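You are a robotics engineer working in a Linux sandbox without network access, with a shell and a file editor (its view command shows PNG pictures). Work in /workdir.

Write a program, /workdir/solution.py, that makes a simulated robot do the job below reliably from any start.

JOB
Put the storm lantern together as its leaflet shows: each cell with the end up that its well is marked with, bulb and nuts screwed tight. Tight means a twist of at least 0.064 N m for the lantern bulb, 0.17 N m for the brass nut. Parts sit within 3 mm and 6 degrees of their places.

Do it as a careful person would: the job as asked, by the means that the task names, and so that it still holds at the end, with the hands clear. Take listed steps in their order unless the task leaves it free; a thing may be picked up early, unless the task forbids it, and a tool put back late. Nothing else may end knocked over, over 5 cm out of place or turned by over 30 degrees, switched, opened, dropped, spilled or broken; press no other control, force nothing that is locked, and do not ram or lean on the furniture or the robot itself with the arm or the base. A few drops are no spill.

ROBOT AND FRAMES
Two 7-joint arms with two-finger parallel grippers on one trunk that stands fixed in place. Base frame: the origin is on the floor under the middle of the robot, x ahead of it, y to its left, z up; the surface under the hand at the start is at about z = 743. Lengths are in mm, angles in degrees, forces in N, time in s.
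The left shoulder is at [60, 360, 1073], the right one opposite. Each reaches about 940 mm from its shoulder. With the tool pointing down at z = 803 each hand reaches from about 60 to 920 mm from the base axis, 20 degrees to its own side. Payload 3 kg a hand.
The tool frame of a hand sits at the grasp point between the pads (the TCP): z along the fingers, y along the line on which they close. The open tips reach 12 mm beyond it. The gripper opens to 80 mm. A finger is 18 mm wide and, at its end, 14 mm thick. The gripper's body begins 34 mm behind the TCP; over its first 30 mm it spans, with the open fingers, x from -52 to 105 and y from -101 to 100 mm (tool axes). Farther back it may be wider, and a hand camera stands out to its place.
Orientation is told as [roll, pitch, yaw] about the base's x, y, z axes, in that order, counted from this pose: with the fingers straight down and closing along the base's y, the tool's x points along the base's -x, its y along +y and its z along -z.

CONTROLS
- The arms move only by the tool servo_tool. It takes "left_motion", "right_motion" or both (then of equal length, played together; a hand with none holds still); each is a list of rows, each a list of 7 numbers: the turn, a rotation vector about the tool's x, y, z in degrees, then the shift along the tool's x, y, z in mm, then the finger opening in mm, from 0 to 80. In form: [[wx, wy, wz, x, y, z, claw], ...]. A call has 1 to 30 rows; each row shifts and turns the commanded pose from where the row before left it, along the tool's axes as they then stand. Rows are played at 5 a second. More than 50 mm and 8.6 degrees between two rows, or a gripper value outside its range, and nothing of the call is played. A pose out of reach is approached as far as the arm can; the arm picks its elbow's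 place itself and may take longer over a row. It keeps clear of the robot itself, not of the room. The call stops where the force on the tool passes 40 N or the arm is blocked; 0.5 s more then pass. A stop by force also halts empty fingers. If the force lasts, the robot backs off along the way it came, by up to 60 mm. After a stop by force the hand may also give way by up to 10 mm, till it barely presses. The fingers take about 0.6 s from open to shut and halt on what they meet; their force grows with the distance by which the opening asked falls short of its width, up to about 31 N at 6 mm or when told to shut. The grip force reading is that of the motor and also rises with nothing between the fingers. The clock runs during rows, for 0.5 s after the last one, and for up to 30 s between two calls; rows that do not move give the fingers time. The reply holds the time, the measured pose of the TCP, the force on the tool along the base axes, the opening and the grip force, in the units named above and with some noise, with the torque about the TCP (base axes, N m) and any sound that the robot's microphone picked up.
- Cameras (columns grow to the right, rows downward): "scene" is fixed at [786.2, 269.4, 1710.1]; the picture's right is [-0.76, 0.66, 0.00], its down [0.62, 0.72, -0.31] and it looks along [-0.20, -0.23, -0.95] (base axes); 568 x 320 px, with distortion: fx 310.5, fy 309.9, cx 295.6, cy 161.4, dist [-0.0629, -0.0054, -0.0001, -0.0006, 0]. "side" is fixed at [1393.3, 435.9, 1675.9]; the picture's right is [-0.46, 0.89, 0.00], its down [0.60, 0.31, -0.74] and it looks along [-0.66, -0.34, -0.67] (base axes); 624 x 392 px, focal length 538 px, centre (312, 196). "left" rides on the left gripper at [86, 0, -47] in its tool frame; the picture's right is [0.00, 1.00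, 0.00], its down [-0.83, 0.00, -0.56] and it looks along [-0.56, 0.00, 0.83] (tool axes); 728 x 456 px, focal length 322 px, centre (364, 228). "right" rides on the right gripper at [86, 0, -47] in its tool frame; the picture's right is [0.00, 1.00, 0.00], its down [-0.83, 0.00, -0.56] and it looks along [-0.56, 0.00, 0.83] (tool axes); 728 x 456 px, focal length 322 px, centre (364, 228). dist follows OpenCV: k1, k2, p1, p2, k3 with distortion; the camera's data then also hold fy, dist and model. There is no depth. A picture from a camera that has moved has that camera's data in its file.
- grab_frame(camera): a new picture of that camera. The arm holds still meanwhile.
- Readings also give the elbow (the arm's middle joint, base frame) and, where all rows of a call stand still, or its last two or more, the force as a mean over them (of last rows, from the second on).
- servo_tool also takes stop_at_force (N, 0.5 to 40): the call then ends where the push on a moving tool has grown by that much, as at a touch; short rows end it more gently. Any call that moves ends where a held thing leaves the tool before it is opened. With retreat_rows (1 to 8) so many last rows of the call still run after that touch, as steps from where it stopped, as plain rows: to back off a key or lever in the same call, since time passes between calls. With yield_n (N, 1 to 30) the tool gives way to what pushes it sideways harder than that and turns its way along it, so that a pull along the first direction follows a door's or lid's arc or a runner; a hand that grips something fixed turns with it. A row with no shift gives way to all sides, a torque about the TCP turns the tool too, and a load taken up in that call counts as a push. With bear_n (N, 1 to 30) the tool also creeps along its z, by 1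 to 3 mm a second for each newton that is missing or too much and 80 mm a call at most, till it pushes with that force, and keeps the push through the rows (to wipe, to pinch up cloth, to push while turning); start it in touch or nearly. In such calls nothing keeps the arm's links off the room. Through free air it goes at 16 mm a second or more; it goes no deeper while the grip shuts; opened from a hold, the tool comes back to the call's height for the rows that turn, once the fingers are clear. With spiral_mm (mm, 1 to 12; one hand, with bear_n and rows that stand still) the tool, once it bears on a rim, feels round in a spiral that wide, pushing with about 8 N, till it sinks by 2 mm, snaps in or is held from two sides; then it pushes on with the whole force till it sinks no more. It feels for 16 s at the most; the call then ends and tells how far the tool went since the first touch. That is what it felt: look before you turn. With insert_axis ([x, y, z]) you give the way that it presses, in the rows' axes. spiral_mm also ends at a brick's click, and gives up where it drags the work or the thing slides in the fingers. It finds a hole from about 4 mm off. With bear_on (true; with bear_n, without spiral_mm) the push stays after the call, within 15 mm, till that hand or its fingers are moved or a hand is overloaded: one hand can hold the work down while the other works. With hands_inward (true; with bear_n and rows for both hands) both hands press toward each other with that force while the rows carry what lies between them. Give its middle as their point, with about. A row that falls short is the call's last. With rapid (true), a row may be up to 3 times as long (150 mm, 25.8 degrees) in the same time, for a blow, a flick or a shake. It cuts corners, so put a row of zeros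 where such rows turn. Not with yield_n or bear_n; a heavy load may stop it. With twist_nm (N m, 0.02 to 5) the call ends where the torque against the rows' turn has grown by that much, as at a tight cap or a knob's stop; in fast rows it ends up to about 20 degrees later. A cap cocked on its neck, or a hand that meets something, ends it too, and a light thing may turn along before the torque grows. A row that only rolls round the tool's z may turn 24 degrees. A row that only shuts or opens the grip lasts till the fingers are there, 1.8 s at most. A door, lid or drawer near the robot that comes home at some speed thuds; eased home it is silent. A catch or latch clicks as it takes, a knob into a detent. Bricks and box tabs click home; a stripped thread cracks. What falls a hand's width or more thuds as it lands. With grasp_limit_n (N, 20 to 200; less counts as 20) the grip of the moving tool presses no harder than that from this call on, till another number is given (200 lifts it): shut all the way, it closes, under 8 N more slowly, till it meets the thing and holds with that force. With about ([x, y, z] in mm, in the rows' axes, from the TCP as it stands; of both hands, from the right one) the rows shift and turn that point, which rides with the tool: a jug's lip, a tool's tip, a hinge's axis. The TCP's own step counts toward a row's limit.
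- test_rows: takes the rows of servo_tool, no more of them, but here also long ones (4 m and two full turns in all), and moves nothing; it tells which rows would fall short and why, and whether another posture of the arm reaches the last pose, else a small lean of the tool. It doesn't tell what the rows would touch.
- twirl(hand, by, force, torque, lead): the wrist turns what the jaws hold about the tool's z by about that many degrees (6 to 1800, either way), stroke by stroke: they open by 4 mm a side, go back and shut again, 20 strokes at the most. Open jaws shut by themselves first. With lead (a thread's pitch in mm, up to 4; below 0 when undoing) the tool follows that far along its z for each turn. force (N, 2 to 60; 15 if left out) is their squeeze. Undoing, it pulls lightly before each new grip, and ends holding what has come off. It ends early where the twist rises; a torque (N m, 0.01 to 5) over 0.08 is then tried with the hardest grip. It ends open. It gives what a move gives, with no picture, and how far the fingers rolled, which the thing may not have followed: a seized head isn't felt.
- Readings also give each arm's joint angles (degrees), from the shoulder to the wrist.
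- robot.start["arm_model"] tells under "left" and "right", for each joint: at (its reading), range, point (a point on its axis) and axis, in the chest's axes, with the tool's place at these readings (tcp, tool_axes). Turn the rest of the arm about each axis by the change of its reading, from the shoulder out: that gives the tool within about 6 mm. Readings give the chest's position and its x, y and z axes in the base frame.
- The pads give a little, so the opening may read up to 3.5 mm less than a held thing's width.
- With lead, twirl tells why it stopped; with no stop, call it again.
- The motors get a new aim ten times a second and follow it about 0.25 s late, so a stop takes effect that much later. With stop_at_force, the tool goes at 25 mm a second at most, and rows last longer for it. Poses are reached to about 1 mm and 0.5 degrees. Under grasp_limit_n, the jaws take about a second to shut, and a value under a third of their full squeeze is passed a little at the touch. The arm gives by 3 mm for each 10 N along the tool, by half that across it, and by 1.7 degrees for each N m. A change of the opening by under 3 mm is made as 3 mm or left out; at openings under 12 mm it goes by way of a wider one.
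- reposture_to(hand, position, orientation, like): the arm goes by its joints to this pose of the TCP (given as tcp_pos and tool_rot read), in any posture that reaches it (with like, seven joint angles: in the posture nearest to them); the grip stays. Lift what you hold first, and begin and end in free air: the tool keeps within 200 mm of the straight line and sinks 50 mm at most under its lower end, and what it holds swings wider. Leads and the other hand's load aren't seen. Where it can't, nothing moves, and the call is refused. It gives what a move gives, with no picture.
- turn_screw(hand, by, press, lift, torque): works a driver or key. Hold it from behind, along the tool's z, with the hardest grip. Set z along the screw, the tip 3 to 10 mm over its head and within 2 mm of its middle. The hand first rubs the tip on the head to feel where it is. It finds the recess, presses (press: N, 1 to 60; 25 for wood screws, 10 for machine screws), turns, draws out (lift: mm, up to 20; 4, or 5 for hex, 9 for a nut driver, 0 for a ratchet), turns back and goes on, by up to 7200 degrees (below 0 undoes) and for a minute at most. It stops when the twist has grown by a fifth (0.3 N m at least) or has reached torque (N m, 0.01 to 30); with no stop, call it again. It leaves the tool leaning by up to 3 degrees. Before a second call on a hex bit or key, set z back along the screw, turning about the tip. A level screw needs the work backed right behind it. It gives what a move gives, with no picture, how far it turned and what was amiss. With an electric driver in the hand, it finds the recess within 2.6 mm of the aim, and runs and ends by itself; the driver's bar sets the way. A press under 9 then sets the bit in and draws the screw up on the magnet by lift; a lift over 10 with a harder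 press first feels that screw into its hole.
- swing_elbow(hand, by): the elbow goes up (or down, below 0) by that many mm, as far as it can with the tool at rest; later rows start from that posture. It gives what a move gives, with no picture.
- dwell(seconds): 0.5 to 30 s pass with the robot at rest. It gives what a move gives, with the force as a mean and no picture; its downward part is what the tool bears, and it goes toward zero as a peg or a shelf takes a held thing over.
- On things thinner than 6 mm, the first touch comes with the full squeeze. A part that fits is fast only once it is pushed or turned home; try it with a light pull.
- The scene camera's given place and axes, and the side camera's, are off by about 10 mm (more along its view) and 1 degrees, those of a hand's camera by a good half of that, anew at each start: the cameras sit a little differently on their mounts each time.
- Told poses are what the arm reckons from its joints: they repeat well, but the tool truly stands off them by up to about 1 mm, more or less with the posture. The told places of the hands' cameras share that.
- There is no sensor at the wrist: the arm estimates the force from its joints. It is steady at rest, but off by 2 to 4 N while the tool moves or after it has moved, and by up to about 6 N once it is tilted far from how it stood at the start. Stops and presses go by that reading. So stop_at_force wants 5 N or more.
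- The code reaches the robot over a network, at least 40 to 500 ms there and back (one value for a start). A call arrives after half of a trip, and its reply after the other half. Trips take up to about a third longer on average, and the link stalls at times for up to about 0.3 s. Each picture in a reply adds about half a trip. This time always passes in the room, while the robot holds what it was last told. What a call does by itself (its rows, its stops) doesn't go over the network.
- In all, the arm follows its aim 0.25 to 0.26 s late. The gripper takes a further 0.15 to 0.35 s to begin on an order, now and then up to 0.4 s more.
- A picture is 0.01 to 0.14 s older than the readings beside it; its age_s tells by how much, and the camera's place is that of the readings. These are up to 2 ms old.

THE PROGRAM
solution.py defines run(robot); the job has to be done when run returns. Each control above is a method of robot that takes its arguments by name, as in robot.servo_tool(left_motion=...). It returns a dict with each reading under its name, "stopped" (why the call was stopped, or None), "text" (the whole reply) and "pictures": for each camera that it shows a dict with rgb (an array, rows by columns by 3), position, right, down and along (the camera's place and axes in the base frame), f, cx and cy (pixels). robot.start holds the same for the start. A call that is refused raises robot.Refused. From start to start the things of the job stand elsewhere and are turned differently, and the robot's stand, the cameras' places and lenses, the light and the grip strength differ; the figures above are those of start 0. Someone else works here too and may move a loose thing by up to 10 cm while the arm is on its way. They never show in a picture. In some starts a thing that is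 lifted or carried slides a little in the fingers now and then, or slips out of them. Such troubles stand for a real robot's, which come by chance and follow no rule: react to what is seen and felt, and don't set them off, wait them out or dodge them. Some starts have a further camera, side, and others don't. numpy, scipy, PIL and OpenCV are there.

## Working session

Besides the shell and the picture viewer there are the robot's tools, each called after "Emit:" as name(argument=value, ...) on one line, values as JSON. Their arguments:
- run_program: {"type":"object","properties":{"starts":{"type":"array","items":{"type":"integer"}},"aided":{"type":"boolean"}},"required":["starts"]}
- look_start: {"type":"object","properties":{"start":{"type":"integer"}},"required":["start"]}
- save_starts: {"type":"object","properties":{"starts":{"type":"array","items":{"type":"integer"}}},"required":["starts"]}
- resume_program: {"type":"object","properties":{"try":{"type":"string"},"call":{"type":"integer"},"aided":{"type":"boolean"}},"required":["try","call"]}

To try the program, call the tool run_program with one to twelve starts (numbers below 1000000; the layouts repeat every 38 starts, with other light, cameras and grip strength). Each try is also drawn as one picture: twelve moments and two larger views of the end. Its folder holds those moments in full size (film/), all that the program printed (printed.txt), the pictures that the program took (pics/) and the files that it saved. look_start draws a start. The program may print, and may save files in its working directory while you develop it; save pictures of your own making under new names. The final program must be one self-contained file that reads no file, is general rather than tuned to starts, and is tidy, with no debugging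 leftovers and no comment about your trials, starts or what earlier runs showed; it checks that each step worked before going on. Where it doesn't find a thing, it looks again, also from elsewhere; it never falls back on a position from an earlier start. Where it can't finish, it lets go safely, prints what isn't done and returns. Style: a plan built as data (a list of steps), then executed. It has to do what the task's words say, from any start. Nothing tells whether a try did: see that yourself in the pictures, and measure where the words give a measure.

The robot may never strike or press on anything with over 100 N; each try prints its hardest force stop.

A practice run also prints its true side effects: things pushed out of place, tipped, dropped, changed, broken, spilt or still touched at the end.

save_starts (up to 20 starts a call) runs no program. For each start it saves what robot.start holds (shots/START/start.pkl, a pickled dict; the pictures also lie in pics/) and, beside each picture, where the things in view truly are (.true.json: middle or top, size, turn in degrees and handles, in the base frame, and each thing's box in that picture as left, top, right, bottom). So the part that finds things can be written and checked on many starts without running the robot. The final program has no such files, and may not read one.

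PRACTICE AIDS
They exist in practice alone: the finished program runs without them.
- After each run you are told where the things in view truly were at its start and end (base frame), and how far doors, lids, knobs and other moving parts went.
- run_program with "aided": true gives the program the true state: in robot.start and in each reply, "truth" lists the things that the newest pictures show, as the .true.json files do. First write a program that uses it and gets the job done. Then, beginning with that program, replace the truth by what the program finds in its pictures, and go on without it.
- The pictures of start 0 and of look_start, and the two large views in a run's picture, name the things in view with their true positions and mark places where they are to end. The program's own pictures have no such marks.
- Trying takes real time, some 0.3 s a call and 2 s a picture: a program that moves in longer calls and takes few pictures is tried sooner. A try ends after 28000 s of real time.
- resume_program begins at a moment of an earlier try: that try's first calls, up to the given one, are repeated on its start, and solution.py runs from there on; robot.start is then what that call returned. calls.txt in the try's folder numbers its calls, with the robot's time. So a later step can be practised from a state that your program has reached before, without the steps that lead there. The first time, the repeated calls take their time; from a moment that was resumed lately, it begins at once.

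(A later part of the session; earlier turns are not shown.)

```bash
cd /workdir/dev; cat p6_hands.py p7_job.py p8_run.py
```

```text
# ---------------------------------------------------------------- handling parts

class Hands:
    """Takes parts up, passes them from hand to hand and puts them down."""

    def __init__(self, bench):
        self.bench, self.planner = bench, Planner(bench)

    def shut_on(self, arm, kind, width):
        arm.grip(0)
        found = arm.width
        if not -5 < found - width < 3:
            arm.grip(width + 12)
            raise Trouble(f'the fingers shut to {found:.0f} mm where the {kind.name} should be')

    def close_on(self, arm, part, width):
        self.shut_on(arm, part.kind, width)
        DEBUG('closed', part.kind.name, arm.width, arm.reply[arm.side + '_finger_force'], arm.force)
        arm.held, arm.hold, arm.held_width, arm.setbacks = part, inverse(arm.tool) @ part.pose, arm.width, 0

    def let_go(self, arm, room):
        arm.held = None
        arm.grip(arm.width + room)

    def withdraw(self, arm, back=30.0):
        stopped = arm.follow([arm.aim @ shift(0, 0, -back)], step=15)
        if stopped:
            raise Trouble(f'the {arm.side} arm {stopped}')
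        self.bench.rise(arm)

    def close_in(self, part, grasp):
        """Bring the open fingers round a part on the table; returns False where it turns out to lie otherwise."""
        bench, arm, planned, middle, views = self.bench, grasp.arm, part.pose, part.middle, []

        def tool(back):
            return part.pose @ inverse(grasp.hold) @ shift(0, 0, -back)
        arm.grip(grasp.opening)
        with bench.trying(tool(0)):
            bench.go_over(arm, tool(LOOKOUT))
        for way in ((LOOKOUT, 40), (30, 0)):
            views.append(arm.look())
            there = bench.confirm(part, views)
            DEBUG('pick look', part.kind.name, P(part.pose), part.score)
            if abs(planned[2, 2]) > 0.99 and 4 < angle_between(planned[:3, 2], part.pose[:3, 2]) < 16:
                part.pose = moved(planned, part.middle - middle)        # the pads set a slight tilt right
            if not there or distance(planned, part.pose) > 4 or np.linalg.norm(turn_between(planned, part.pose)) > 8:
                self.withdraw(arm, 0)
                if not there:
                    bench.seek(part, views[-1:])
                return False
            with bench.trying(tool(0)):
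                arm.creep(*map(tool, way))
        return True

    def pick(self, part, grasp):
        """Take a part from the table; returns whether it lay there."""
        if not self.close_in(part, grasp):
            return False
        arm = grasp.arm
        self.close_on(arm, part, grasp.width)
        arm.move(self.planner.lift(arm), step=15)
        self.regard(arm, arm.look())
        return True

    def slide_base(self, grasp, goal):
        """Take the empty base by two of its wells and slide it over the table."""
        arm, base = grasp.arm, self.bench.base
        if not self.close_in(base, grasp):
            return
        self.shut_on(arm, base.kind, grasp.width)
        hold = inverse(arm.aim) @ upright(base.pose, TABLE)
        try:
            arm.move(moved(arm.aim, 2 * Z), moved(goal, 2 * Z) @ inverse(hold), goal @ inverse(hold), step=5)
        finally:
            base.pose = arm.tool @ hold
            arm.grip(grasp.opening)
        self.withdraw(arm)
        self.bench.sight_lantern([arm.look()])

    def regard(self, arm, view):
        """Measure in a picture how the part sits in the fingers; if that is not plain, try it tipped and shifted there."""
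        part, spread = arm.held, np.array([1.0, 3.0, 1.5, 2.0, 0.4, 1.0])

        def trial(hold, reach, slack):
            motion, score = fit([(part.kind.shape, view.tool @ hold)], [view], view.tool, slack * spread, reach=reach)
            return score, inverse(view.tool) @ motion @ view.tool @ hold
        score, hold = trial(arm.hold, 6, 1)
        if score < part.kind.least_score + 0.1:
            rivals = [trial(shift(x, 0, 0) @ turn(pitch * Y) @ arm.hold, 8, 2) for x in (-2, 0, 2) for pitch in range(-40, 41, 10)]
            rival = max(trial(arm.hold, 24, 3), *rivals, key=lambda pair: pair[0])
            DEBUG('rival', score, rival[0])
            score, hold = rival if rival[0] > score + 0.12 else (score, hold)
        DEBUG('regard', part.kind.name, (hold @ inverse(arm.hold))[:3, 3], turn_between(np.eye(4), hold @ inverse(arm.hold)), score)
        if score < part.kind.least_score:
            raise Trouble(f'it does not show how the {part.kind.name} sits in the fingers')
        arm.hold = spun_like(hold, arm.hold) if part.kind.round else hold
        part.pose = arm.tool @ arm.hold

    def pass_on(self, giver, take):
        """Pass the held part to the other hand; returns that arm."""
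        bench, part, taker = self.bench, giver.held, self.bench.other(giver)
        poses = self.planner.meeting(giver, take)
        if not poses:
            raise Trouble(f'the {part.kind.name} cannot be passed on as it is held')
        DEBUG('meeting', P(poses[0]), P(poses[1]))
        bench.go(giver, poses[0])
        self.regard(giver, giver.look())
        hold, seen, views = spun_like(take, inverse(poses[1]) @ part.pose), part.pose, []
        taker.grip(giver.width + 16)
        bench.travel(taker, seen @ inverse(hold) @ shift(0, 0, -PASSING))
        for back in (75, 30):
            taker.creep(seen @ inverse(hold) @ shift(0, 0, -back))
            views.append(taker.look())
            motion, score = fit([(part.kind.shape, seen)], views, taker.tool, (1, 1, 0, 2, 2, 2),
                                [(hand_shape(round(giver.width)), giver.tool)], reach=8)
            DEBUG('pass', (inverse(taker.tool) @ motion @ taker.tool)[:3, :3] @ Z, (motion @ seen - seen)[:3, 3], score)
            seen = spun_like(motion @ seen, seen)
        if score < part.kind.least_score:
            raise Trouble(f'the {taker.side} hand does not see the {part.kind.name} in the other hand')
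        taker.creep(seen @ inverse(hold))
        part.pose = seen
        self.close_on(taker, part, giver.width)
        self.let_go(giver, 16)
        giver.move(giver.aim @ shift(0, 0, -PASSING), step=20)
        self.regard(taker, taker.look())
        return taker

    def put_down(self, arm, pose):
        """Set the held part on the table."""
        part = arm.held

        def tool(rise):
            return moved(pose, rise * Z) @ inverse(arm.hold)
        with self.bench.trying(tool(0)):
            self.bench.go(arm, tool(30))
        with suppress(Trouble):
            self.regard(arm, arm.look())
        if not arm.follow([tool(8)], step=5, stop_at_force=9):
            arm.follow([tool(-2)], step=1.5, stop_at_force=6)
        self.let_go(arm, 12)
        part.pose = pose
        self.withdraw(arm)

    def fetch(self, place):
        """Get a part for the place into a hand that can seat it; returns that arm."""
        bench, kind = self.bench, place.kind
        for _ in range(7):
            arm = next((arm for arm in bench.arms if arm.held), None)
            if arm:
                route = self.planner.onward(arm, place)
            else:
                if all(part.placed for part in bench.parts if part.kind is kind):
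                    bench.parts.append(bench.search(kind))
                route = self.planner.next_route([part for part in bench.parts if part.kind is kind and not part.placed], place)
                if not route:
                    raise Trouble(f'no hand can get at the {kind.name}')
                arm = route.grasp.arm
                DEBUG('route', route.part.kind.name, arm.side, P(route.part.pose), route.cost, route.grasp.width, route.take is not None, route.lay is not None)
                if not self.pick(route.part, route.grasp):
                    continue
            if route.lay is None:
                return arm if route.take is None else self.pass_on(arm, route.take)
            self.put_down(arm, route.lay)
        raise Trouble(f'no hand can bring the {kind.name} to its place')

    def back_off(self):
        """Take both hands clear of whatever they are at; returns the parts that have left the fingers."""
        bench, lost, reply = self.bench, [], self.bench.robot.dwell(seconds=1)
        for arm in bench.arms:
            arm.take(reply)
            arm.aim = arm.tool
            if arm.held and arm.width < arm.held_width - 4:
                lost.append(arm.held)
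                arm.held = None
        for arm in sorted(bench.arms, key=lambda arm: bool(arm.held)):
            if distance(arm.tool, bench.other(arm).tool) < PASSING - 10:
                self.withdraw(arm, PASSING)
            elif not bench.parked(arm):
                self.withdraw(arm, 0 if arm.held else 30)
        return lost

    def empty(self):
        for arm in self.bench.arms:
            if arm.held:
                self.put_down(arm, self.planner.anywhere(arm))

    def retire(self):
        """Put down what is held, and park both arms."""
        self.back_off()
        self.empty()
        for arm in self.bench.arms:
            self.bench.park(arm)


# ---------------------------------------------------------------- the job

SEATED = 3.5        # most that a picture shows a seated part above its seat
PROBES = [np.zeros(3)] + [far * heading(angle + 33 * far) for far in (0.9, 1.8) for angle in range(0, 360, 60)]


class Job:
    """The actions that the plan's steps are made of."""

    def __init__(self, bench):
        self.bench, self.hands = bench, Hands(bench)

    def seat(self, place):
        return self.bench.base.pose @ place.seat

    def height(self, arm, place):
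        """Of the held part above its seat."""
        if arm.width < arm.held_width - 4:
            raise Trouble(f'the {place.kind.name} has left the fingers')
        return arm.held.pose[2, 3] - self.seat(place)[2, 3]

    # -- getting there

    def approach(self, arm, place, hold, spin):
        """Come over the place from above, looking again and again at the lantern and at what the hand holds."""
        bench, views = self.bench, []

        def tool(aside, rise):
            pose = moved(self.seat(place) @ turn(spin * Z), (place.entry + rise) * Z) @ inverse(arm.hold if arm.held else hold)
            options = [pose @ shift(0, share * aside, 0) for share in (1, 0.7, 0.4)]
            return next((option for option in options if arm.posture(moved(option, 15 * Z)) is not None), pose)
        bench.go_over(arm, tool(*place.looks[0]))
        bench.sight_lantern([arm.look()], arm.held)
        for aside, rise in place.looks:
            (arm.move if aside else arm.creep)(tool(aside, rise))
            views.append(arm.look())
            if arm.held:
                self.hands.regard(arm, views[-1])
            bench.sight_lantern(views, arm.held)
        arm.creep(tool(0, 3))

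    def hand_for(self, place):
        """(arm, hold, width, spin, height to let go at) for the hand that gets at the place most easily."""
        hold, width = place.straight_holds()[0]
        options = [(self.hands.planner.seating(arm, hold, width, place), arm) for arm in self.bench.arms if not arm.held]
        seating, arm = min(options, key=lambda option: option[0] or (np.inf,))
        if not seating:
            raise Trouble(f'no hand can get at the {place.kind.name}')
        return arm, hold, width, *seating[1:]

    def reach(self, place):
        """The arm whose open fingers are round the part in its place; one is brought there if none is."""
        for arm in self.bench.arms:
            if distance(arm.tool, self.seat(place) @ inverse(place.straight_holds()[0][0])) < 27:
                return arm
        arm, hold, width, spin, drop = self.hand_for(place)
        arm.grip(width + 9)
        self.approach(arm, place, hold, spin)
        arm.creep(moved(arm.aim, (drop - place.entry - 3) * Z))
        return arm

    def down_to(self, arm, place, rise, speed, force):
        """Feel the held part down to a height above its seat; returns the height that it gets to."""
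        arm.follow([moved(arm.aim, (rise - self.height(arm, place)) * Z)], step=speed, stop_at_force=force)
        DEBUG('down', rise, self.height(arm, place), arm.force)
        return self.height(arm, place)

    def enter(self, place):
        """Fetch a part and feel it into its guide; returns the arm and the height to let go at."""
        arm = self.hands.fetch(place)
        seating = self.hands.planner.seating(arm, arm.hold, arm.width, place)
        if not seating:
            raise Trouble(f'the {place.kind.name} cannot be put in as it is held')
        _, spin, drop = seating
        self.approach(arm, place, arm.hold, spin)
        over = arm.aim
        for offset in PROBES:
            if offset.any():
                arm.move(at_height(arm.aim, over[2, 3]), moved(over, offset), step=3)
            if self.down_to(arm, place, place.entry - 7, 1.2, 6) < place.entry - 1.5:
                return arm, drop
        raise Trouble(f'the {place.kind.name} does not go in')

    def settle(self, part, place):
        place.part, part.pose, part.placed = part, self.seat(place), True

    def release(self, place):
        part = place.part
        place.part, place.turns, part.placed = None, 0.0, False
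        return part

    def leave_in(self, arm, place):
        self.settle(arm.held, place)
        self.hands.let_go(arm, 8)

    # -- checking

    def rise_in_picture(self, view, place):
        """How far the picture shows the part above its seat; None if it does not show it there."""
        bench, seat, fits = self.bench, self.seat(place), []
        others = [part.thing for part in bench.lantern() if part is not place.part]
        for rise in (0, 4, 8):
            pose = moved(seat, rise * Z)
            motion, score = fit([(place.kind.shape, pose)], [view], shift(pose[:3, 3]), (1, 1, 0.5, 0.3, 0.3, 3), others, 8)
            fits.append((score, (motion @ pose - seat)[2, 3]))
        score, rise = max(fits)
        DEBUG('inspect', place.kind.name, score, rise, colour_share(Part(place.kind, seat), [view], others))
        return rise if score > place.kind.least_score else None

    def rise_seen(self, arm, place):
        """Take the hand off and see, if need be from three sides, how far the part stands above where it should."""
        self.hands.withdraw(arm)
        sides = [arm.aim @ shift(0, aside, 0) for aside in (60, -60)]
        rises = []
        for pose in [arm.aim] + [pose for pose in sides if arm.posture(pose) is not None]:
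            arm.move(pose)
            view = arm.look()
            self.bench.sight_lantern([view])
            rise = self.rise_in_picture(view, place)
            rises += [] if rise is None else [rise - place.unscrewed]
            if rises and rises[-1] < SEATED:
                break
        return min(rises, default=None)

    def inspect(self, arm, place):
        rise = self.rise_seen(arm, place)
        if rise is None:
            raise Trouble(f'the {place.kind.name} does not show in its seat')
        if rise > SEATED:
            raise Trouble(f'the {place.kind.name} shows {rise:.0f} mm above its seat')

    def look_in(self, place):
        """Bring a free hand over the place, and see how far a part stands above its seat; None if none shows."""
        arm, hold, _, spin, _ = self.hand_for(place)
        arm.grip(OPEN)
        self.bench.go_over(arm, self.seat(place) @ turn(spin * Z) @ inverse(hold))
        return self.rise_seen(arm, place)

    def recover(self, place=None):
        """Get clear after trouble, find the lantern and what has got away, and put down what keeps making trouble."""
        bench = self.bench
        lost = self.hands.back_off()
        if bench.lantern_lost:
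            bench.seek_lantern()
        if place and place.part and self.look_in(place) is None:
            lost.append(self.release(place))
        for part in lost:
            over_seat = place and part.kind is place.kind and np.hypot(*(part.pose - self.seat(place))[:2, 3]) < 8
            if over_seat and self.look_in(place) is not None:
                self.settle(part, place)
            else:
                bench.seek(part)
        for arm in bench.arms:
            arm.setbacks += 1
            if arm.held and arm.setbacks > 1:
                self.hands.empty()

    def take_out(self, place):
        """Lift a part that has not gone home, so as to put it in anew."""
        arm = self.reach(place)
        self.hands.close_on(arm, place.part, place.straight_holds()[0][1])
        self.release(place)
        arm.creep(moved(arm.aim, (place.entry + 10) * Z))

    # -- actions

    def bring_in_reach(self, _):
        """Fetch out what the lantern would hide, sliding the empty base aside if need be, and get the rods in reach."""
        bench, hands, planner = self.bench, self.hands, self.hands.planner
        hands.empty()
        for _ in range(10):
            part = next((part for part in bench.parts if part.kind.holds and planner.hidden(part)), None)
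            if not part:
                break
            route = planner.shifting(part, lambda: distance(part.pose, bench.home) > 140 and not planner.hidden(part))
            slide = None if route else planner.slide_aside(part)
            DEBUG('hidden', part.kind.name, P(part.pose), route and P(route.lay), slide and P(slide[1]))
            if slide:
                hands.slide_base(*slide)
            elif not route:
                break
            elif hands.pick(part, route.grasp):
                hands.put_down(route.grasp.arm, route.lay)
        for _ in range(4):
            slide = planner.slide_home()
            if not slide:
                return
            DEBUG('home', P(slide[1]))
            hands.slide_base(*slide)
        raise Trouble('the base does not come to where it should stand')

    def put_in(self, place):
        if place.part:
            if place.kind is KINDS['cell'] or (self.look_in(place) or 0) < SEATED:
                return
            self.take_out(place)
        arm, drop = self.enter(place)
        if self.height(arm, place) > drop + 6:
            self.down_to(arm, place, drop + 4, 4, 12)
        height = self.down_to(arm, place, drop or -6, 1.2, 26 if self.height(arm, place) > drop + 6 else 12)
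        if height > drop + 3:
            raise Trouble(f'the {place.kind.name} sticks {height:.0f} mm above its seat')
        self.leave_in(arm, place)
        if place.kind is not KINDS['cell']:
            self.inspect(arm, place)

    def press_home(self, place):
        """Push a cell down with the shut fingers, which tells its height as well."""
        self.put_in(place)
        arm = self.reach(place)
        top = place.part.cloud[:, 2].max() + FINGER_REACH
        arm.move(at_height(arm.aim, top + 30))
        arm.grip(0)
        arm.follow([at_height(arm.aim, top + 3)], step=4, stop_at_force=8)
        arm.follow([at_height(arm.aim, top - 8)], step=1.5, stop_at_force=28)
        rise = arm.tool[2, 3] - top
        DEBUG('press', rise, arm.force)
        if not -5 < rise < 3:
            raise Trouble(f'the cell is felt {rise:.0f} mm above its seat')
        self.inspect(arm, place)

    def start_thread(self, place):
        """Set a part on its thread: bear lightly on it, turn and waggle it till it has slid down to where that begins."""
        if place.part:
            return
        arm, _ = self.enter(place)
        seat = self.seat(place)
        forth = [seat @ turn(-angle * Z) @ inverse(seat) @ arm.aim for angle in range(5, 40, 5)]
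        for waggle in (0, 0.3, 0.5, 0.7, 0.7):
            way = [moved(pose, waggle * heading(60 * k)) for k, pose in enumerate(forth[::-1] + forth)] if waggle else forth
            arm.follow([at_height(pose, arm.aim[2, 3]) for pose in way + forth[-1:]], swing=6, bear_n=5)
            height = self.height(arm, place)
            DEBUG('run on', height, arm.force, arm.reply['stopped'])
            if height < place.thread.length + 1.8:
                break
        if height > place.thread.length + 6:
            raise Trouble(f'the {place.kind.name} does not get down to its thread')
        self.leave_in(arm, place)

    def stroke(self, arm, place, most, twist, swing):
        """Turn the part on by one stroke of the wrist; returns the angle at which the twist was reached, or None."""
        thread, seat = place.thread, self.seat(place)
        across = seat @ downward(180 if seat[:3, 0] @ arm.tool[:3, 0] > 0 else 0)
        start = moved(across @ turn(-thread.stroke / 2 * Z), (place.unscrewed + thread.grip) * Z)
        arm.move(arm.aim @ turn(turn_between(arm.aim, start)[2] * Z), start)
        by = min(most, thread.stroke, 73 * swing, arm.roll_room(arm.joints) - 8)
        width = place.straight_holds()[0][1]
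        arm.idle_twists.append(arm.twist)
        self.hands.shut_on(arm, place.kind, width)
        slack = arm.twist - np.mean(arm.idle_twists)      # the stop counts from this reading, not from zero
        end = start @ turn(by * Z)
        stopped = arm.follow([end], swing=swing, twist_nm=float(max(0.05, twist + slack)))
        arm.aim = arm.aim if stopped else end
        rolled = turn_between(start, arm.tool)[2]
        place.turns += rolled / 360
        DEBUG('stroke', '%.0f %.0f%s lvl %.2f slack %.2f end %.2f turns %.2f' % (by, rolled, '*' if stopped else '', twist, slack, arm.twist - np.mean(arm.idle_twists), place.turns), 'zero %.2f' % np.mean(arm.idle_twists), (inverse(seat) @ arm.tool)[:3, 3], arm.force, arm.width, TRUE(arm, place, swing < 8))
        self.bench.move_base(shift((arm.tool - end)[:2, 3], 0))     # the lantern creeps, and draws the hand along
        arm.grip(width + 8)
        arm.idle_twists.append(arm.twist)
        if stopped and 'torque grew' not in stopped:
            raise Trouble(f'the {arm.side} arm {stopped}')
        return rolled if stopped else None

    def screw(self, place, goal):
        """Turn the part on till it has made so many turns or keeps stalling; returns the arm."""
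        self.start_thread(place)
        arm, thread, stalls = self.reach(place), place.thread, 0
        while place.turns < goal - 0.03 and stalls < (2 if place.turns > thread.turns - 0.03 else 5):
            if stalls or place.turns > thread.turns - 0.55:
                stall = self.stroke(arm, place, 360 * (goal - place.turns), thread.limit, 1.5)
            else:
                stall = self.stroke(arm, place, 360 * (thread.turns - 0.5 - place.turns), thread.limit + 0.06, 8)
            stalls = stalls + 1 if stall is not None and stall < 15 else 0
        if place.turns < thread.turns - 2:
            raise Trouble(f'the {place.kind.name} jams after {place.turns:.1f} turns')
        return arm

    def run_down(self, place):
        """Screw a nut down till it just touches: tightened alone, it would tip the hood."""
        self.inspect(self.screw(place, place.thread.turns), place)

    def tighten(self, place):
        """Turn till the part is felt to bear the twist, and on from there till the pads slide or the limit is met."""
        for _ in range(5):
            arm = self.screw(place, max(place.turns, place.thread.turns) + 0.3)
            if self.stroke(arm, place, 100, place.thread.torque, 1.5) is not None:
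                self.inspect(self.screw(place, place.turns + 0.3), place)
                return
        raise Trouble(f'the {place.kind.name} does not come tight')


# ---------------------------------------------------------------- the plan

@dataclass
class Thread:
    pitch: float
    length: float       # from where it catches down to the seat
    torque: float       # the twist that has to be felt in the end; more than what counts as tight
    limit: float        # the twist at which any turning stops
    stroke: float       # how far the hand can roll among the other parts
    grip: float         # height of the TCP above the part's underside while it is turned

    @property
    def turns(self):
        return self.length / self.pitch


@dataclass
class Place:
    """Where a part belongs, in the frame of the base, and how it gets there."""
    kind: Kind
    seat: np.ndarray
    entry: float                            # height above the seat at which the part meets its guide
    drops: tuple = (0,)                     # heights above the seat at which it may be let go
    looks: tuple = ((0, 45), (0, 8))        # where to aim from: aside along the tool's y, and above the entry
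    thread: Thread = None
    part: Part = None                       # what has been put there
    turns: float = 0.0                      # how far that has been screwed

    @property
    def unscrewed(self):
        """How far a part on the thread still stands above its seat."""
        return max(0.0, self.thread.length - self.turns * self.thread.pitch) if self.thread else 0.0

    def straight_holds(self):
        """The holds with which an upright hand seats the part."""
        return [(hold, width) for hold, width in self.kind.holds if hold[2, 2] * self.seat[2, 2] < -0.99]


@dataclass
class Step:
    title: str
    action: callable
    place: Place
    vital: bool = True      # whether the later steps rest on it
    done: bool = False


def build_plan(marks):
    """The leaflet's steps, with each cell turned as its well is marked."""
    ends = {1: ('plus', shift(0, 0, 7.2)), -1: ('minus', shift(0, 0, 68) @ turn(180 * X))}
    past_it = ((120, 40), (-120, 40), (0, 10))
    lid = Place(KINDS['battery lid'], shift(0, 0, DECK), ROD_TOP - DECK, looks=past_it)
    cone = Place(KINDS['reflector cone'], shift(0, 0, 73.8), 18, (0, 2, 4, 6))
    bulb = Place(KINDS['bulb'], shift(0, 0, 79.7), 12.3, thread=Thread(2.8, 8.1, 0.2, 0.26, 104, 48))
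    globe = Place(KINDS['globe'], shift(0, 0, GLOBE_SEAT), 17, looks=((0, 70), (0, 8)))
    hood = Place(KINDS['hood'], shift(0, 0, HOOD_SEAT), 22, looks=past_it)
    first, second = (Place(KINDS['brass nut'], shift(x, 0, 154.5), 17.5, (6,), thread=Thread(1, 5.95, 0.2, 0.52, 128, 21))
                     for x in (ROD_X, -ROD_X))
    plan = [Step('bring everything within reach', Job.bring_in_reach, None, vital=False)]
    for mark, corner in sorted(zip(marks, CORNERS), reverse=True):
        end, seat = ends[mark]
        well = Place(KINDS['cell'], shift(np.multiply(corner, WELL_XY), 0) @ seat, 41, (2, 4, 6, 9, 12, 15, 18, 21, 24))
        plan += [Step(f'put in a cell with its {end} end up', Job.put_in, well),
                 Step('press that cell home', Job.press_home, well)]
    return plan + [
        Step('put on the battery lid', Job.put_in, lid),
        Step('put on the reflector cone', Job.put_in, cone),
        Step('set the bulb in its socket', Job.start_thread, bulb),
        Step('screw the bulb tight', Job.tighten, bulb),
        Step('put on the globe', Job.put_in, globe),
        Step('put on the hood', Job.put_in, hood),
        Step('set the first nut on its rod', Job.start_thread, first),
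        Step('run the first nut down', Job.run_down, first),
        Step('set the second nut on its rod', Job.start_thread, second),
        Step('run the second nut down', Job.run_down, second),
        Step('screw the second nut tight', Job.tighten, second, vital=False),
        Step('screw the first nut tight', Job.tighten, first, vital=False),
        Step('go over the second nut again', Job.tighten, second, vital=False)]


def attempt(robot, title, action, recover):
    """Try an action up to five times, getting clear in between; returns whether it worked."""
    for number in range(5):
        try:
            if number:
                recover()
            action()
            return True
        except (Trouble, robot.Refused) as trouble:
            print(f'Trouble as I {title}: {trouble}.')
            DEBUG('TROUBLE', TRACE())
    return False


def run(robot):
    bench = Bench(robot)
    job = Job(bench)
    if attempt(robot, 'look over the table', bench.survey, job.recover):
        plan = build_plan(bench.marks)
        for step in plan:
            DEBUG('STEP', step.title, MARK(plan))
            step.done = attempt(robot, step.title, partial(step.action, job, step.place), partial(job.recover, step.place))
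            if step.vital and not step.done:
                break
        left = [step.title for step in plan if not step.done]
    else:
        left = ['the whole job']
    attempt(robot, 'take the hands clear', job.hands.retire, job.hands.back_off)
    print('Not done: ' + '; '.join(left) + '.' if left else 'The lantern is put together.')
```

```bash
cd /workdir/dev; cat p2_parts.py p4_bench.py
```

```text
def ears(bottom, top):
    return [body for side in (1, -1) for body in (
        Body([(7.5, bottom), (7.5, top)], sharp=[1], at=(side * 53.5, 0), core=(10, 1.4)),
        Body([(3.3, bottom), (3.3, top)], sharp=[1], at=(side * ROD_X, 0), hollow=True))]


TABLE = 743.0
ROD_X, ROD_TOP, WELL_XY, DECK = 62.0, 172.0, 23.0, 48.0
GLOBE_SEAT, HOOD_SEAT = 73.4, 143.4
CORNERS = ((1, 1), (-1, 1), (-1, -1), (1, -1))
BASE = Shape(
    Body([(18.3, 1), (18.3, DECK)], sharp=[1], core=(31.6, 31.6)),
    *[Body([(16.95, 8), (16.95, DECK)], sharp=[1], at=np.multiply(c, WELL_XY), hollow=True) for c in CORNERS],
    *[Body([(2.8, 23), (2.8, 150), (2.95, 151), (2.95, 170.4), (2, ROD_TOP)], sharp=[4], at=(x, 0))
      for x in (ROD_X, -ROD_X)],
    *[Body([(1, 0), (1, 20)], at=(x, 0), core=(9, 8), outlined=False) for x in (60, -60)])
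LID = Shape(
    Body([(18.3, 0), (18.3, 25.4)], sharp=[1], core=(31.5, 31.5)), *ears(0, 7.7),
    Body([(25.2, 25.4), (25.2, 29.5)], sharp=[0]), Body([(23.7, 25.4), (23.7, 29.5)], sharp=[0, 1], hollow=True),
    Body([(13.1, 25.4), (13.1, 43.9)], sharp=[0, 1]), Body([(7.2, 30), (7.2, 43.9)], sharp=[1], hollow=True))
HOOD = Shape(
    Body([(49.9, 6), (49.9, 11), (15, 24)]), *ears(6.5, 10.7),
    Body([(4, 24), (4, 54)], core=(14, 0.1), outlined=False))
CELL = Shape(Body([(13.6, 0), (15.6, 0.01), (16.2, 0.6), (16.2, 41.2), (16.2, 59.4), (15.6, 60), (12.9, 60.01)],
                  sharp=[0, 3, 6]))
CONE = Shape(
    Body([(21.4, 0), (22, 4.4), (22, 8.6), (16.4, 17.2)], sharp=[3]),
    Body([(13.4, 0.8), (13.4, 17.2)], sharp=[0, 1], hollow=True))
GLOBE = Shape(
    Body([(29.25, 0), (29.25, 76)], sharp=[1]), Body([(26.8, 0), (26.8, 76)], sharp=[0, 1], hollow=True), clear=True)
BULB = Shape(Body([(6.6, 0), (6.6, 12), (10.8, 12.01), (15.1, 16.2), (15.1, 42.2), (12.1, 51), (6.2, 56.1), (1, 57.5)],
                  sharp=[0, 1, 2]))
NUT = Shape(
    Body([(7.7, 0), (7.7, 6.2), (12.1, 6.21), (12.1, 15), (11.2, 16.1)]),
    Body([(2.8, 0), (2.8, 16.1)], sharp=[1], hollow=True))
STAND = Shape(Body([(12, 0), (12, 16)], sharp=[1]), Body([(7.5, 0), (7.5, 16)], sharp=[1], hollow=True))


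@dataclass
class Colour:
    """Logarithms of ratios in a picture."""
    red: np.ndarray         # red to green
    blue: np.ndarray        # blue to green
    light: np.ndarray       # green to that of the table nearby
    warmth: np.ndarray      # red to green, against the same of the table nearby

    def green(self):
        return self.red < -0.13

    def yellow(self):
        return (self.blue < -0.42) & (self.red > -0.05) & (self.light > -1)

    def navy(self):
        return (self.blue > -0.05) & (self.red < 0.03)

    def white(self):
        return (self.light > 0.1) & (np.abs(self.red) < 0.15) & (self.blue > -0.22)

    def shade(self):
        return (self.light < -0.3) & (self.red > -0.15)

    def plain(self):
        return (np.abs(self.light) < 0.45) & (self.red > -0.15) & (self.blue > -0.45)

    def glassy(self):
        return (self.warmth < -0.02) & (self.warmth > -0.13) & (np.abs(self.light) < 0.4)


def circle(radius, height):
    return np.array([radius * heading(angle) + height * Z for angle in range(0, 360, 30)])


def hold_at(height, pitch, roll=0.0, twist=0.0):
    """A part's pose in the tool frame: gripped at a height on its axis, the tool pitched away from that axis."""
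    return inverse(shift(0, 0, height) @ turn(roll * Z) @ turn((180 + pitch) * Y) @ turn(twist * Z))


def holds(width, *grips, rolls=range(0, 360, 15), twist=0):
    """(hold, width between the pads) for each (height, pitch) and each roll about the part's axis."""
    return [(hold_at(height, signed, roll, twist), width)
            for height, pitch in grips for roll in rolls for signed in sorted({pitch, -pitch % 360})]


@dataclass(eq=False)
class Kind:
    """What a sort of part looks like, how it may rest, and where it can be gripped."""
    name: str
    shape: Shape
    count: int
    colours: list
    holds: list
    tilts: tuple = (0,)         # of its axis at rest on the table; the usual one first
    round: bool = True
    least_score: float = 0.45

    def resting(self, tilt):
        """Its pose on a table at the origin."""
        pose = turn(tilt * Y) @ shift(0, 0, -self.shape.height / 2)
        return moved(pose, -apply(pose, self.shape.cloud)[:, 2].min() * Z)


KINDS = {kind.name: kind for kind in (
    Kind('base', BASE, 1, [(Colour.green, circle(46, DECK + 0.1))],
         holds(36, (DECK - 2, 0), rolls=(45, 135, 225, 315)), round=False),
    Kind('battery lid', LID, 1, [(Colour.green, circle(40, 25.5)), (Colour.white, circle(10, 44))],
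         holds(26.2, (45.5, 0), (47, 15), (48, 30), (48, 42), rolls=range(0, 360, 5)), round=False),
    Kind('hood', HOOD, 1, [(Colour.green, circle(40, 15))],
         holds(8, (48, 0), (48, 15), (48, 30), (48, 42), rolls=(0, 180))
         + holds(36, (42, 15), (42, 30), (42, 42), rolls=(90, 270)), round=False),
    Kind('globe', GLOBE, 1, [(Colour.glassy, circle(27, 15)), (Colour.glassy, circle(27, 40))],
         holds(58.5, (68, 0), (66, 15), (64, 30), (62, 42), (20, 90), (8, 180)), tilts=(0, 90), least_score=0.37),
    Kind('cell', CELL, 4,
         [(Colour.yellow, circle(14.5, 60.1)), (Colour.yellow, circle(16.3, 45)), (Colour.navy, circle(16.3, 22))],
         holds(32.4, (55, 0), (52, 15), (50, 30), (49, 42), (47, 55), (44, 90), (16, 90), (5, 180))
         + holds(61, (30.5, 90), twist=90), tilts=(0, 90, 180, 10)),
    Kind('bulb', BULB, 1, [(Colour.white, circle(15.2, 35)), (Colour.white, circle(12.3, 51))],
         holds(30.2, (47, 0), (19, 90), (19, 105), (19, 120), (19, 75))
         + holds(57.5, (28.7, 90), twist=90) + holds(57.5, (28.7, 90), twist=-90), tilts=(90,)),
    Kind('reflector cone', CONE, 1, [(Colour.shade, circle(7, 1)), (Colour.plain, circle(19.5, 13))],
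         holds(44, (13.5, 0), (15, 15), (16, 30), (16, 42), (3, 180), (2, 165), (1, 150), (1, 138)),
         tilts=(0, 180), least_score=0.35),
    Kind('brass nut', NUT, 2, [(Colour.yellow, circle(*spot)) for spot in ((7.5, 16.2), (12.2, 11), (10, 6.1), (5.3, -0.1))],
         holds(24.2, (18, 0), (16, 15), (16, 26), (16, 36), (16, 44), (15, 53), (11, 90))
         + holds(24.2, (4, 180), (1, 165), (0, 154), (0, 144), (0, 136), (1, 127)),
         tilts=(0, 180, 40, 75, 14)),
    Kind('bulb stand', STAND, 1, [(Colour.white, circle(9.8, 16.1)), (Colour.shade, circle(3, 8))], holds=[], least_score=0.62))}


@dataclass(eq=False)
class Part:
    kind: Kind
    pose: np.ndarray
    placed: bool = False
    score: float = 0.0          # how well the last pictures showed it
    sights: int = 0             # how many pictures those were

    @property
    def thing(self):
        return self.kind.shape, self.pose

    @property
    def cloud(self):
        return apply(self.pose, self.kind.shape.cloud)

    @property
    def middle(self):
        return apply(self.pose, (0, 0, min(self.kind.shape.height, 76) / 2))

    @contextmanager
    def supposed_at(self, pose):
        was, self.pose = self.pose, pose
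        try:
            yield
        finally:
            self.pose = was

    def overlaps(self, other):
        if np.linalg.norm(self.middle - other.middle) > 160:
            return False
        gaps = cKDTree(other.cloud[:, :2]).query(self.cloud[::3, :2])[0]
        return np.mean(gaps < 3) > 0.3


# ---------------------------------------------------------------- the bench

SURVEY_SPOTS = [(330, 130), (560, 130), (790, 130), (790, -60), (560, -60), (330, -60), (480, -230), (760, -230)]
TABLE_MIDDLE = (580, -40)
SURROUNDINGS = (30, 210, 280, 300), (0, 285, 285, 380)      # so far beyond the parts, things may stand so high
GAZE = unit((-0.56, 0.0, 0.83))
HIGH = TABLE + ROD_TOP + 22     # what is carried above this clears the rods
LOOKOUT = 105.0                 # from a grasp back to where the part is looked at first


def ring(middle, radius):
    return [middle + radius * heading(angle) for angle in (0, 120, 240)]


def sag(poses):
    """How far a way dips under the lower of its ends."""
    return min(poses[0][2, 3], poses[-1][2, 3]) - min(pose[2, 3] for pose in poses)


class Bench:
    """What is known of the things on the table, and how to get about among them."""

    def __init__(self, robot):
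        self.robot = robot
        self.arms = [Arm(robot, 'left'), Arm(robot, 'right')]
        self.base = None
        self.home = None        # the base's pose as it was found
        self.lantern_lost = False
        self.least_match = 0.4  # share of the lantern's lines that a picture has to show
        self.parts = []
        self.border = ConvexHull(np.multiply(CORNERS, (290, 135)) + TABLE_MIDDLE).equations
        self.marks = []
        self.bumps = []         # tool poses that a hand could not get to

    def other(self, arm):
        return self.arms[1 - self.arms.index(arm)]

    def standing(self, *but):
        """The base and the parts that are not in a hand."""
        skipped = [*but, *(arm.held for arm in self.arms)]
        return [part for part in [self.base, *self.parts] if part and part not in skipped]

    def obstacles(self, *but):
        return np.concatenate([part.cloud for part in self.standing(*but)] + [np.zeros((1, 3))])

    def lantern(self):
        return [part for part in self.standing() if part.placed]

    def near(self, point, *but):
        return [part.thing for part in self.standing(*but) if np.linalg.norm(part.middle - point) < 250]

    def move_base(self, motion):
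        for part in self.lantern():
            part.pose = motion @ part.pose

    @contextmanager
    def trying(self, tool):
        """If there is trouble on the way to a tool pose, that pose is shunned from then on."""
        try:
            yield
        except Trouble:
            self.bumps.append(tool)
            raise

    # -- room to move

    def outside(self, points):
        """How far the points lie beyond the patch of the table that the parts were found on."""
        return (points[:, :2] @ self.border[:, :2].T + self.border[:, 2]).max(axis=1)

    def overhang(self, tool, boxes):
        """How deep the hand or the wrist reaches into the unknown: a slope that rises round where the parts lie."""
        points = np.concatenate([hand_corners(tool, boxes), wrist_underside(tool)])
        return float(max(0, (np.interp(self.outside(points), *SURROUNDINGS) + TABLE - points[:, 2]).max()))

    def gap(self, arm, joints, points):
        """Room that the arm has in a posture, from the table and from the points."""
        tool, boxes = arm.forward(joints)[0], arm.boxes()
        return min(hand_corners(tool, boxes)[:, 2].min() - TABLE, hand_gap(tool, boxes, points), arm.link_gap(joints, points))

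    def raised(self, arm, tool):
        """The pose, lifted as far as the arm can to bring the hand and its load above the rods and the unknown."""
        need = max(HIGH - hand_corners(tool, arm.boxes())[:, 2].min(), self.overhang(tool, arm.boxes()))
        lifts = [moved(tool, lift * Z) for lift in np.arange(need, 0, -15)]
        return next((pose for pose in [*lifts, tool] if arm.posture(pose) is not None), moved(tool, need * Z))

    def rise(self, arm):
        top = self.raised(arm, arm.aim)
        stopped = distance(top, arm.aim) > 3 and arm.follow([top])
        if stopped:
            raise Trouble(f'the {arm.side} arm {stopped}')

    def crossing(self, arm, start, end):
        """Postures that lead from start to end, with the hand drawn in as far as it takes to clear everything."""
        other = self.other(arm)
        points = np.concatenate([self.obstacles()[::2], apply(other.tool, hand_shape(OPEN).cloud[::9])])

        def overhang(joints):
            return self.overhang(arm.forward(joints)[0], arm.boxes())
        room = min(18, self.gap(arm, start, points), self.gap(arm, end, points)) - 2
        depth = max(overhang(start), overhang(end)) + 5
        for (room, depth, dip), share in product(((room, depth, 35), (min(room, 5), depth + 25, 90)), (0, 0.2, 0.4, 0.7, 1)):
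            way = [start, arm.drawn_in(start, share), arm.drawn_in(end, share), end]
            legs = [np.linspace(a, b, int(np.linalg.norm((b - a) / (2, 2, 3, 2, 4, 4, 8))) + 2) for a, b in zip(way, way[1:])]
            if (all(self.gap(arm, joints, points) >= room and overhang(joints) <= depth for leg in legs for joints in leg)
                    and all(sag([arm.forward(joints)[0] for joints in leg]) < dip for leg in legs)):
                return way
        raise Trouble(f'no clear way for the {arm.side} arm')

    def travel(self, arm, goal):
        """Go up, across by the joints, and slowly down to the goal."""
        above = self.raised(arm, goal)
        end = arm.posture(above)
        if end is None:
            raise Trouble(f'the {arm.side} arm cannot reach its goal')
        self.rise(arm)
        arm.swing(self.crossing(arm, arm.joints, end), above)
        DEBUG('went', arm.side, arm.joints.round().astype(int).tolist(), P(arm.tool), distance(arm.tool, above))
        if above is not goal:
            arm.creep(goal)

    def rest_pose(self, arm):
        return shift(370, np.sign(arm.shoulder[1]) * 400, 1230) @ downward(0)

    def parked(self, arm):
        return distance(arm.tool, self.rest_pose(arm)) < 10

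    def park(self, arm):
        if not self.parked(arm):
            self.travel(arm, self.rest_pose(arm))

    def go(self, arm, goal):
        """Travel with the other arm out of the way."""
        self.park(self.other(arm))
        self.travel(arm, goal)

    def go_over(self, arm, goal):
        self.go(arm, self.raised(arm, goal))

    # -- looking

    def viewpoint(self, arm, target, yaw, lean, reach, floor):
        """A pose with the target in the middle of the picture and the whole hand above `floor`, or None."""
        outward = bearing(target - arm.shoulder)
        for extra in (0, 12, 24, 36, 48):
            pose = turn(-extra * heading(outward + 90)) @ downward(yaw, lean)
            pose = moved(pose, target - apply(pose, CAMERA + reach * GAZE))
            gaze = pose[:3, :3] @ GAZE
            pose = moved(pose, gaze / gaze[2] * max(0, floor - hand_corners(pose, arm.boxes())[:, 2].min()))
            if gaze[2] < -0.5 and arm.posture(pose) is not None and arm.posture(moved(pose, 40 * Z)) is not None:
                return pose
        return None

    def look_down(self, arm, spot, yaw=0.0):
        """A wide picture of the table round a spot, if the arm can take one."""
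        pose = self.viewpoint(arm, np.r_[spot[:2], TABLE], yaw, -30, 300, TABLE + 270)
        if pose is None:
            return []
        self.go_over(arm, pose)
        return [arm.look()]

    def look_round(self, middle, spots, yaw):
        """Wide pictures of the spots, taken by the nearer of the free hands where it can."""
        arms = sorted((arm for arm in self.arms if not arm.held), key=lambda arm: np.linalg.norm(arm.shoulder[:2] - middle[:2]))
        spots = np.clip(np.array(spots)[:, :2], np.min(SURVEY_SPOTS, axis=0), np.add(np.max(SURVEY_SPOTS, axis=0), 60))
        return [view for spot in spots for view in self.look_down(arms[0], spot, yaw) or self.look_down(arms[-1], spot, yaw)]

    def set_up_camera(self, arm, views):
        """Look at the base from all round and learn from it how the camera sits."""
        side, target = np.sign(arm.shoulder[1]), apply(self.base.pose, (0, 0, 57))
        outward, views = bearing(target - arm.shoulder), list(views)
        for stations in (((85, 0, 240), (40, 10, 250), (0, -25, 250), (-45, 0, 330), (-95, 0, 240)),
                         ((-70, -15, 280), (-20, 5, 260), (20, -10, 300), (65, -15, 280))):
            for yaw, lean, reach in stations:
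                pose = self.viewpoint(arm, target, outward + side * yaw, lean, reach, TABLE + ROD_TOP + 25)
                if pose is not None:
                    self.go_over(arm, pose)
                    views.append(arm.look())
            pose, agreement = calibrate(arm, self.base.pose, views)
            if agreement > 0.75:
                self.base.pose = pose
                return views
        raise Trouble(f'the {arm.side} camera does not show the base clearly')

    def sweep(self):
        """Wide pictures of the whole table, by camera; sights the base in them."""
        views = {arm: [] for arm in self.arms}
        for yaw in (0, 50):
            for arm, spots in zip(self.arms, (SURVEY_SPOTS[:5], SURVEY_SPOTS[3:])):
                for spot in spots:
                    for view in self.look_down(arm, spot, yaw * np.sign(arm.shoulder[1])):
                        views[arm].append(view)
                        seen = None if self.base else sight_base(view, spot, 260, np.arange(0, 90, 6))
                        if seen is not None:
                            self.base = Part(KINDS['base'], upright(seen, TABLE), placed=True)
            if self.base:
                return views
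        raise Trouble('the base is not in sight')

    def survey(self):
        """Find the base, set up both cameras on it, find the parts and read the marks of the wells."""
        self.base, self.parts = None, []
        wide = self.sweep()
        views = [view for arm in self.arms[::-1] for view in self.set_up_camera(arm, wide[arm])]
        survey, kinds = Survey(views, TABLE_MIDDLE, 440), list(KINDS.values())[1:]
        for kind in kinds:
            self.parts += survey.find(kind, kind.tilts[:1], kind.count, self.standing())
        DEBUG('survey', P(self.base.pose), [(p.kind.name[-4:], round(p.score, 2), p.sights) for p in self.parts])
        self.marks = [self.read_mark(corner, views) for corner in CORNERS]
        for part in [part for part in self.parts if part.sights < 2 or part.score < part.kind.least_score + 0.12]:
            if not self.verify(part, self.standing(part), views):
                self.parts.remove(part)
        for kind in kinds:
            while kind.holds and sum(part.kind is kind for part in self.parts) < kind.count:
                self.parts.append(self.search(kind, views=views))
        self.border, self.home = ConvexHull(self.obstacles()[:-1, :2]).equations, upright(self.base.pose, TABLE)
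        DEBUG('survey', self.marks, [(p.kind.name[-4:], P(p.pose)) for p in self.parts])

    def read_mark(self, corner, views):
        """+1 or -1: the sign printed beside the well in that corner."""
        spots = np.array([(0, 3), (0, -3), (3, 0), (-3, 0), (4, 4), (-4, -4), (4, -4), (-4, 4)])
        spots = apply(self.base.pose, np.c_[spots + np.multiply(corner, 40), np.full(len(spots), DECK)])
        upright = level = 0.0
        for view in views:
            if np.linalg.norm(view.camera[:3, 3] - spots[0]) < 330 and view.shows(spots, [self.base.thing]).all():
                light = view.sample(view.project(spots))[:, 0]
                light = light - np.median(light[4:])
                upright, level = upright + light[:2].mean(), level + light[2:4].mean()
        return 1 if upright > 0.55 * level else -1

    def sight_lantern(self, views, load=None):
        """Refit the lantern, as far as it is built, to pictures in which the hand may hold a load."""
        self.move_base(upright(self.base.pose, TABLE) @ inverse(self.base.pose))
        firm = [part for part in self.lantern() if not part.kind.round]
        for view in views:
            view.blockers = [(load.kind.shape, view.tool @ view.arm.hold)] if load else []
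        best, motion = 0.0, None
        for reach in (4, 11):
            change, score = fit([part.thing for part in firm], views, self.base.pose, (0.15, 0.15, 2, 3, 3, 0.7),
                                self.near(self.base.middle, *firm), reach)
            best, motion = (score, change) if score > best + 0.03 else (best, motion)
            if best > 0.55:
                break
        for view in views:
            view.blockers = []
        self.lantern_lost = best < self.least_match
        if self.lantern_lost:
            DEBUG('lantern lost', best)
            raise Trouble('the lantern does not show where it stood')
        self.move_base(motion)
        DEBUG('lantern', P(self.base.pose), best, reach)

    def seek_lantern(self):
        """Find the lantern anew by its topmost firm part."""
        middle, firm = self.base.middle, [part for part in self.lantern() if not part.kind.round]
        top = max(firm, key=lambda part: part.pose[2, 3])
        views = self.look_round(middle, ring(middle, 45), 0)
        views = [view for view in views if view.arm is views[0].arm]
        yaws, fits = bearing(top.pose[:3, 0]) + np.arange(-84, 85, 6), []
        for pose in Survey(views, middle, 200).candidates(top.kind.shape, shift(0, 0, top.pose[2, 3] - TABLE), yaws, 3):
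            for spin in (0, 90, -90):
                guess = pose @ turn(spin * Z) @ inverse(top.pose)
                change, score = fit([(part.kind.shape, guess @ part.pose) for part in firm], views,
                                    guess @ self.base.pose, (0.15, 0.15, 5, 5, 5, 1), reach=8)
                fits += [(score, change @ guess)] if guess[0, 0] > 0 else []
        score, motion = max(fits, key=lambda pair: pair[0], default=(0, None))
        DEBUG('seek lantern', score, motion is not None and P(motion @ self.base.pose))
        if score < 0.45:
            raise Trouble('the lantern is not in sight')
        if distance(motion @ self.base.pose, self.base.pose) < 3:
            self.least_match = 0.28
        self.move_base(motion)
        self.lantern_lost = False

    def confirm(self, part, views):
        """Refit a loose part to new pictures; returns whether they, and the newest of them, show it where it was."""
        was, known, least = part.pose, self.standing(part), part.kind.least_score
        if rate(part, views, known) < least + (0.22 if len(views) > 1 else 0):
            reconsider(part, views, known)
            DEBUG('reconsidered', P(was), P(part.pose), part.score)
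        if min(part.score, rate(Part(part.kind, part.pose), views[-1:], known)) > least:
            return True
        DEBUG('not confirmed', part.kind.name, P(was), P(part.pose), part.score)
        part.pose = was
        return False

    def verify(self, part, known, views):
        """Take pictures of a part's place from three sides, and add them to the views; returns whether it shows."""
        closer = self.look_round(part.middle, ring(part.middle, 105), 15)
        views.extend(closer)
        there = bool(closer) and reconsider(part, closer, known) > part.kind.least_score
        DEBUG('verify', part.kind.name, P(part.pose), part.score, part.sights)
        return there

    def search(self, kind, last=None, views=()):
        """Find a part that is none of the known ones: round its last place, then all over the table."""
        rounds = [(np.array(TABLE_MIDDLE), SURVEY_SPOTS, 440, yaw) for yaw in (25, -25)]
        if last is not None:
            rounds.insert(0, (last, ring(last, 70), 230, 0))
        views, known = list(views), self.standing()
        for middle, spots, half, yaw in rounds:
            views += self.look_round(middle, spots, yaw)
            for part in Survey(views, middle, half).find(kind, kind.tilts, 3, known):
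                DEBUG('search', kind.name, half, P(part.pose), part.score, part.sights)
                if self.verify(part, known, views):
                    return part
        raise Trouble(f'the {kind.name} is not in sight')

    def seek(self, part, views=()):
        """Find a part that is not where it was; it is forgotten if that fails."""
        if part is self.base:
            self.seek_lantern()
        else:
            self.parts.remove(part)
            self.parts.append(self.search(part.kind, part.middle, views))
```

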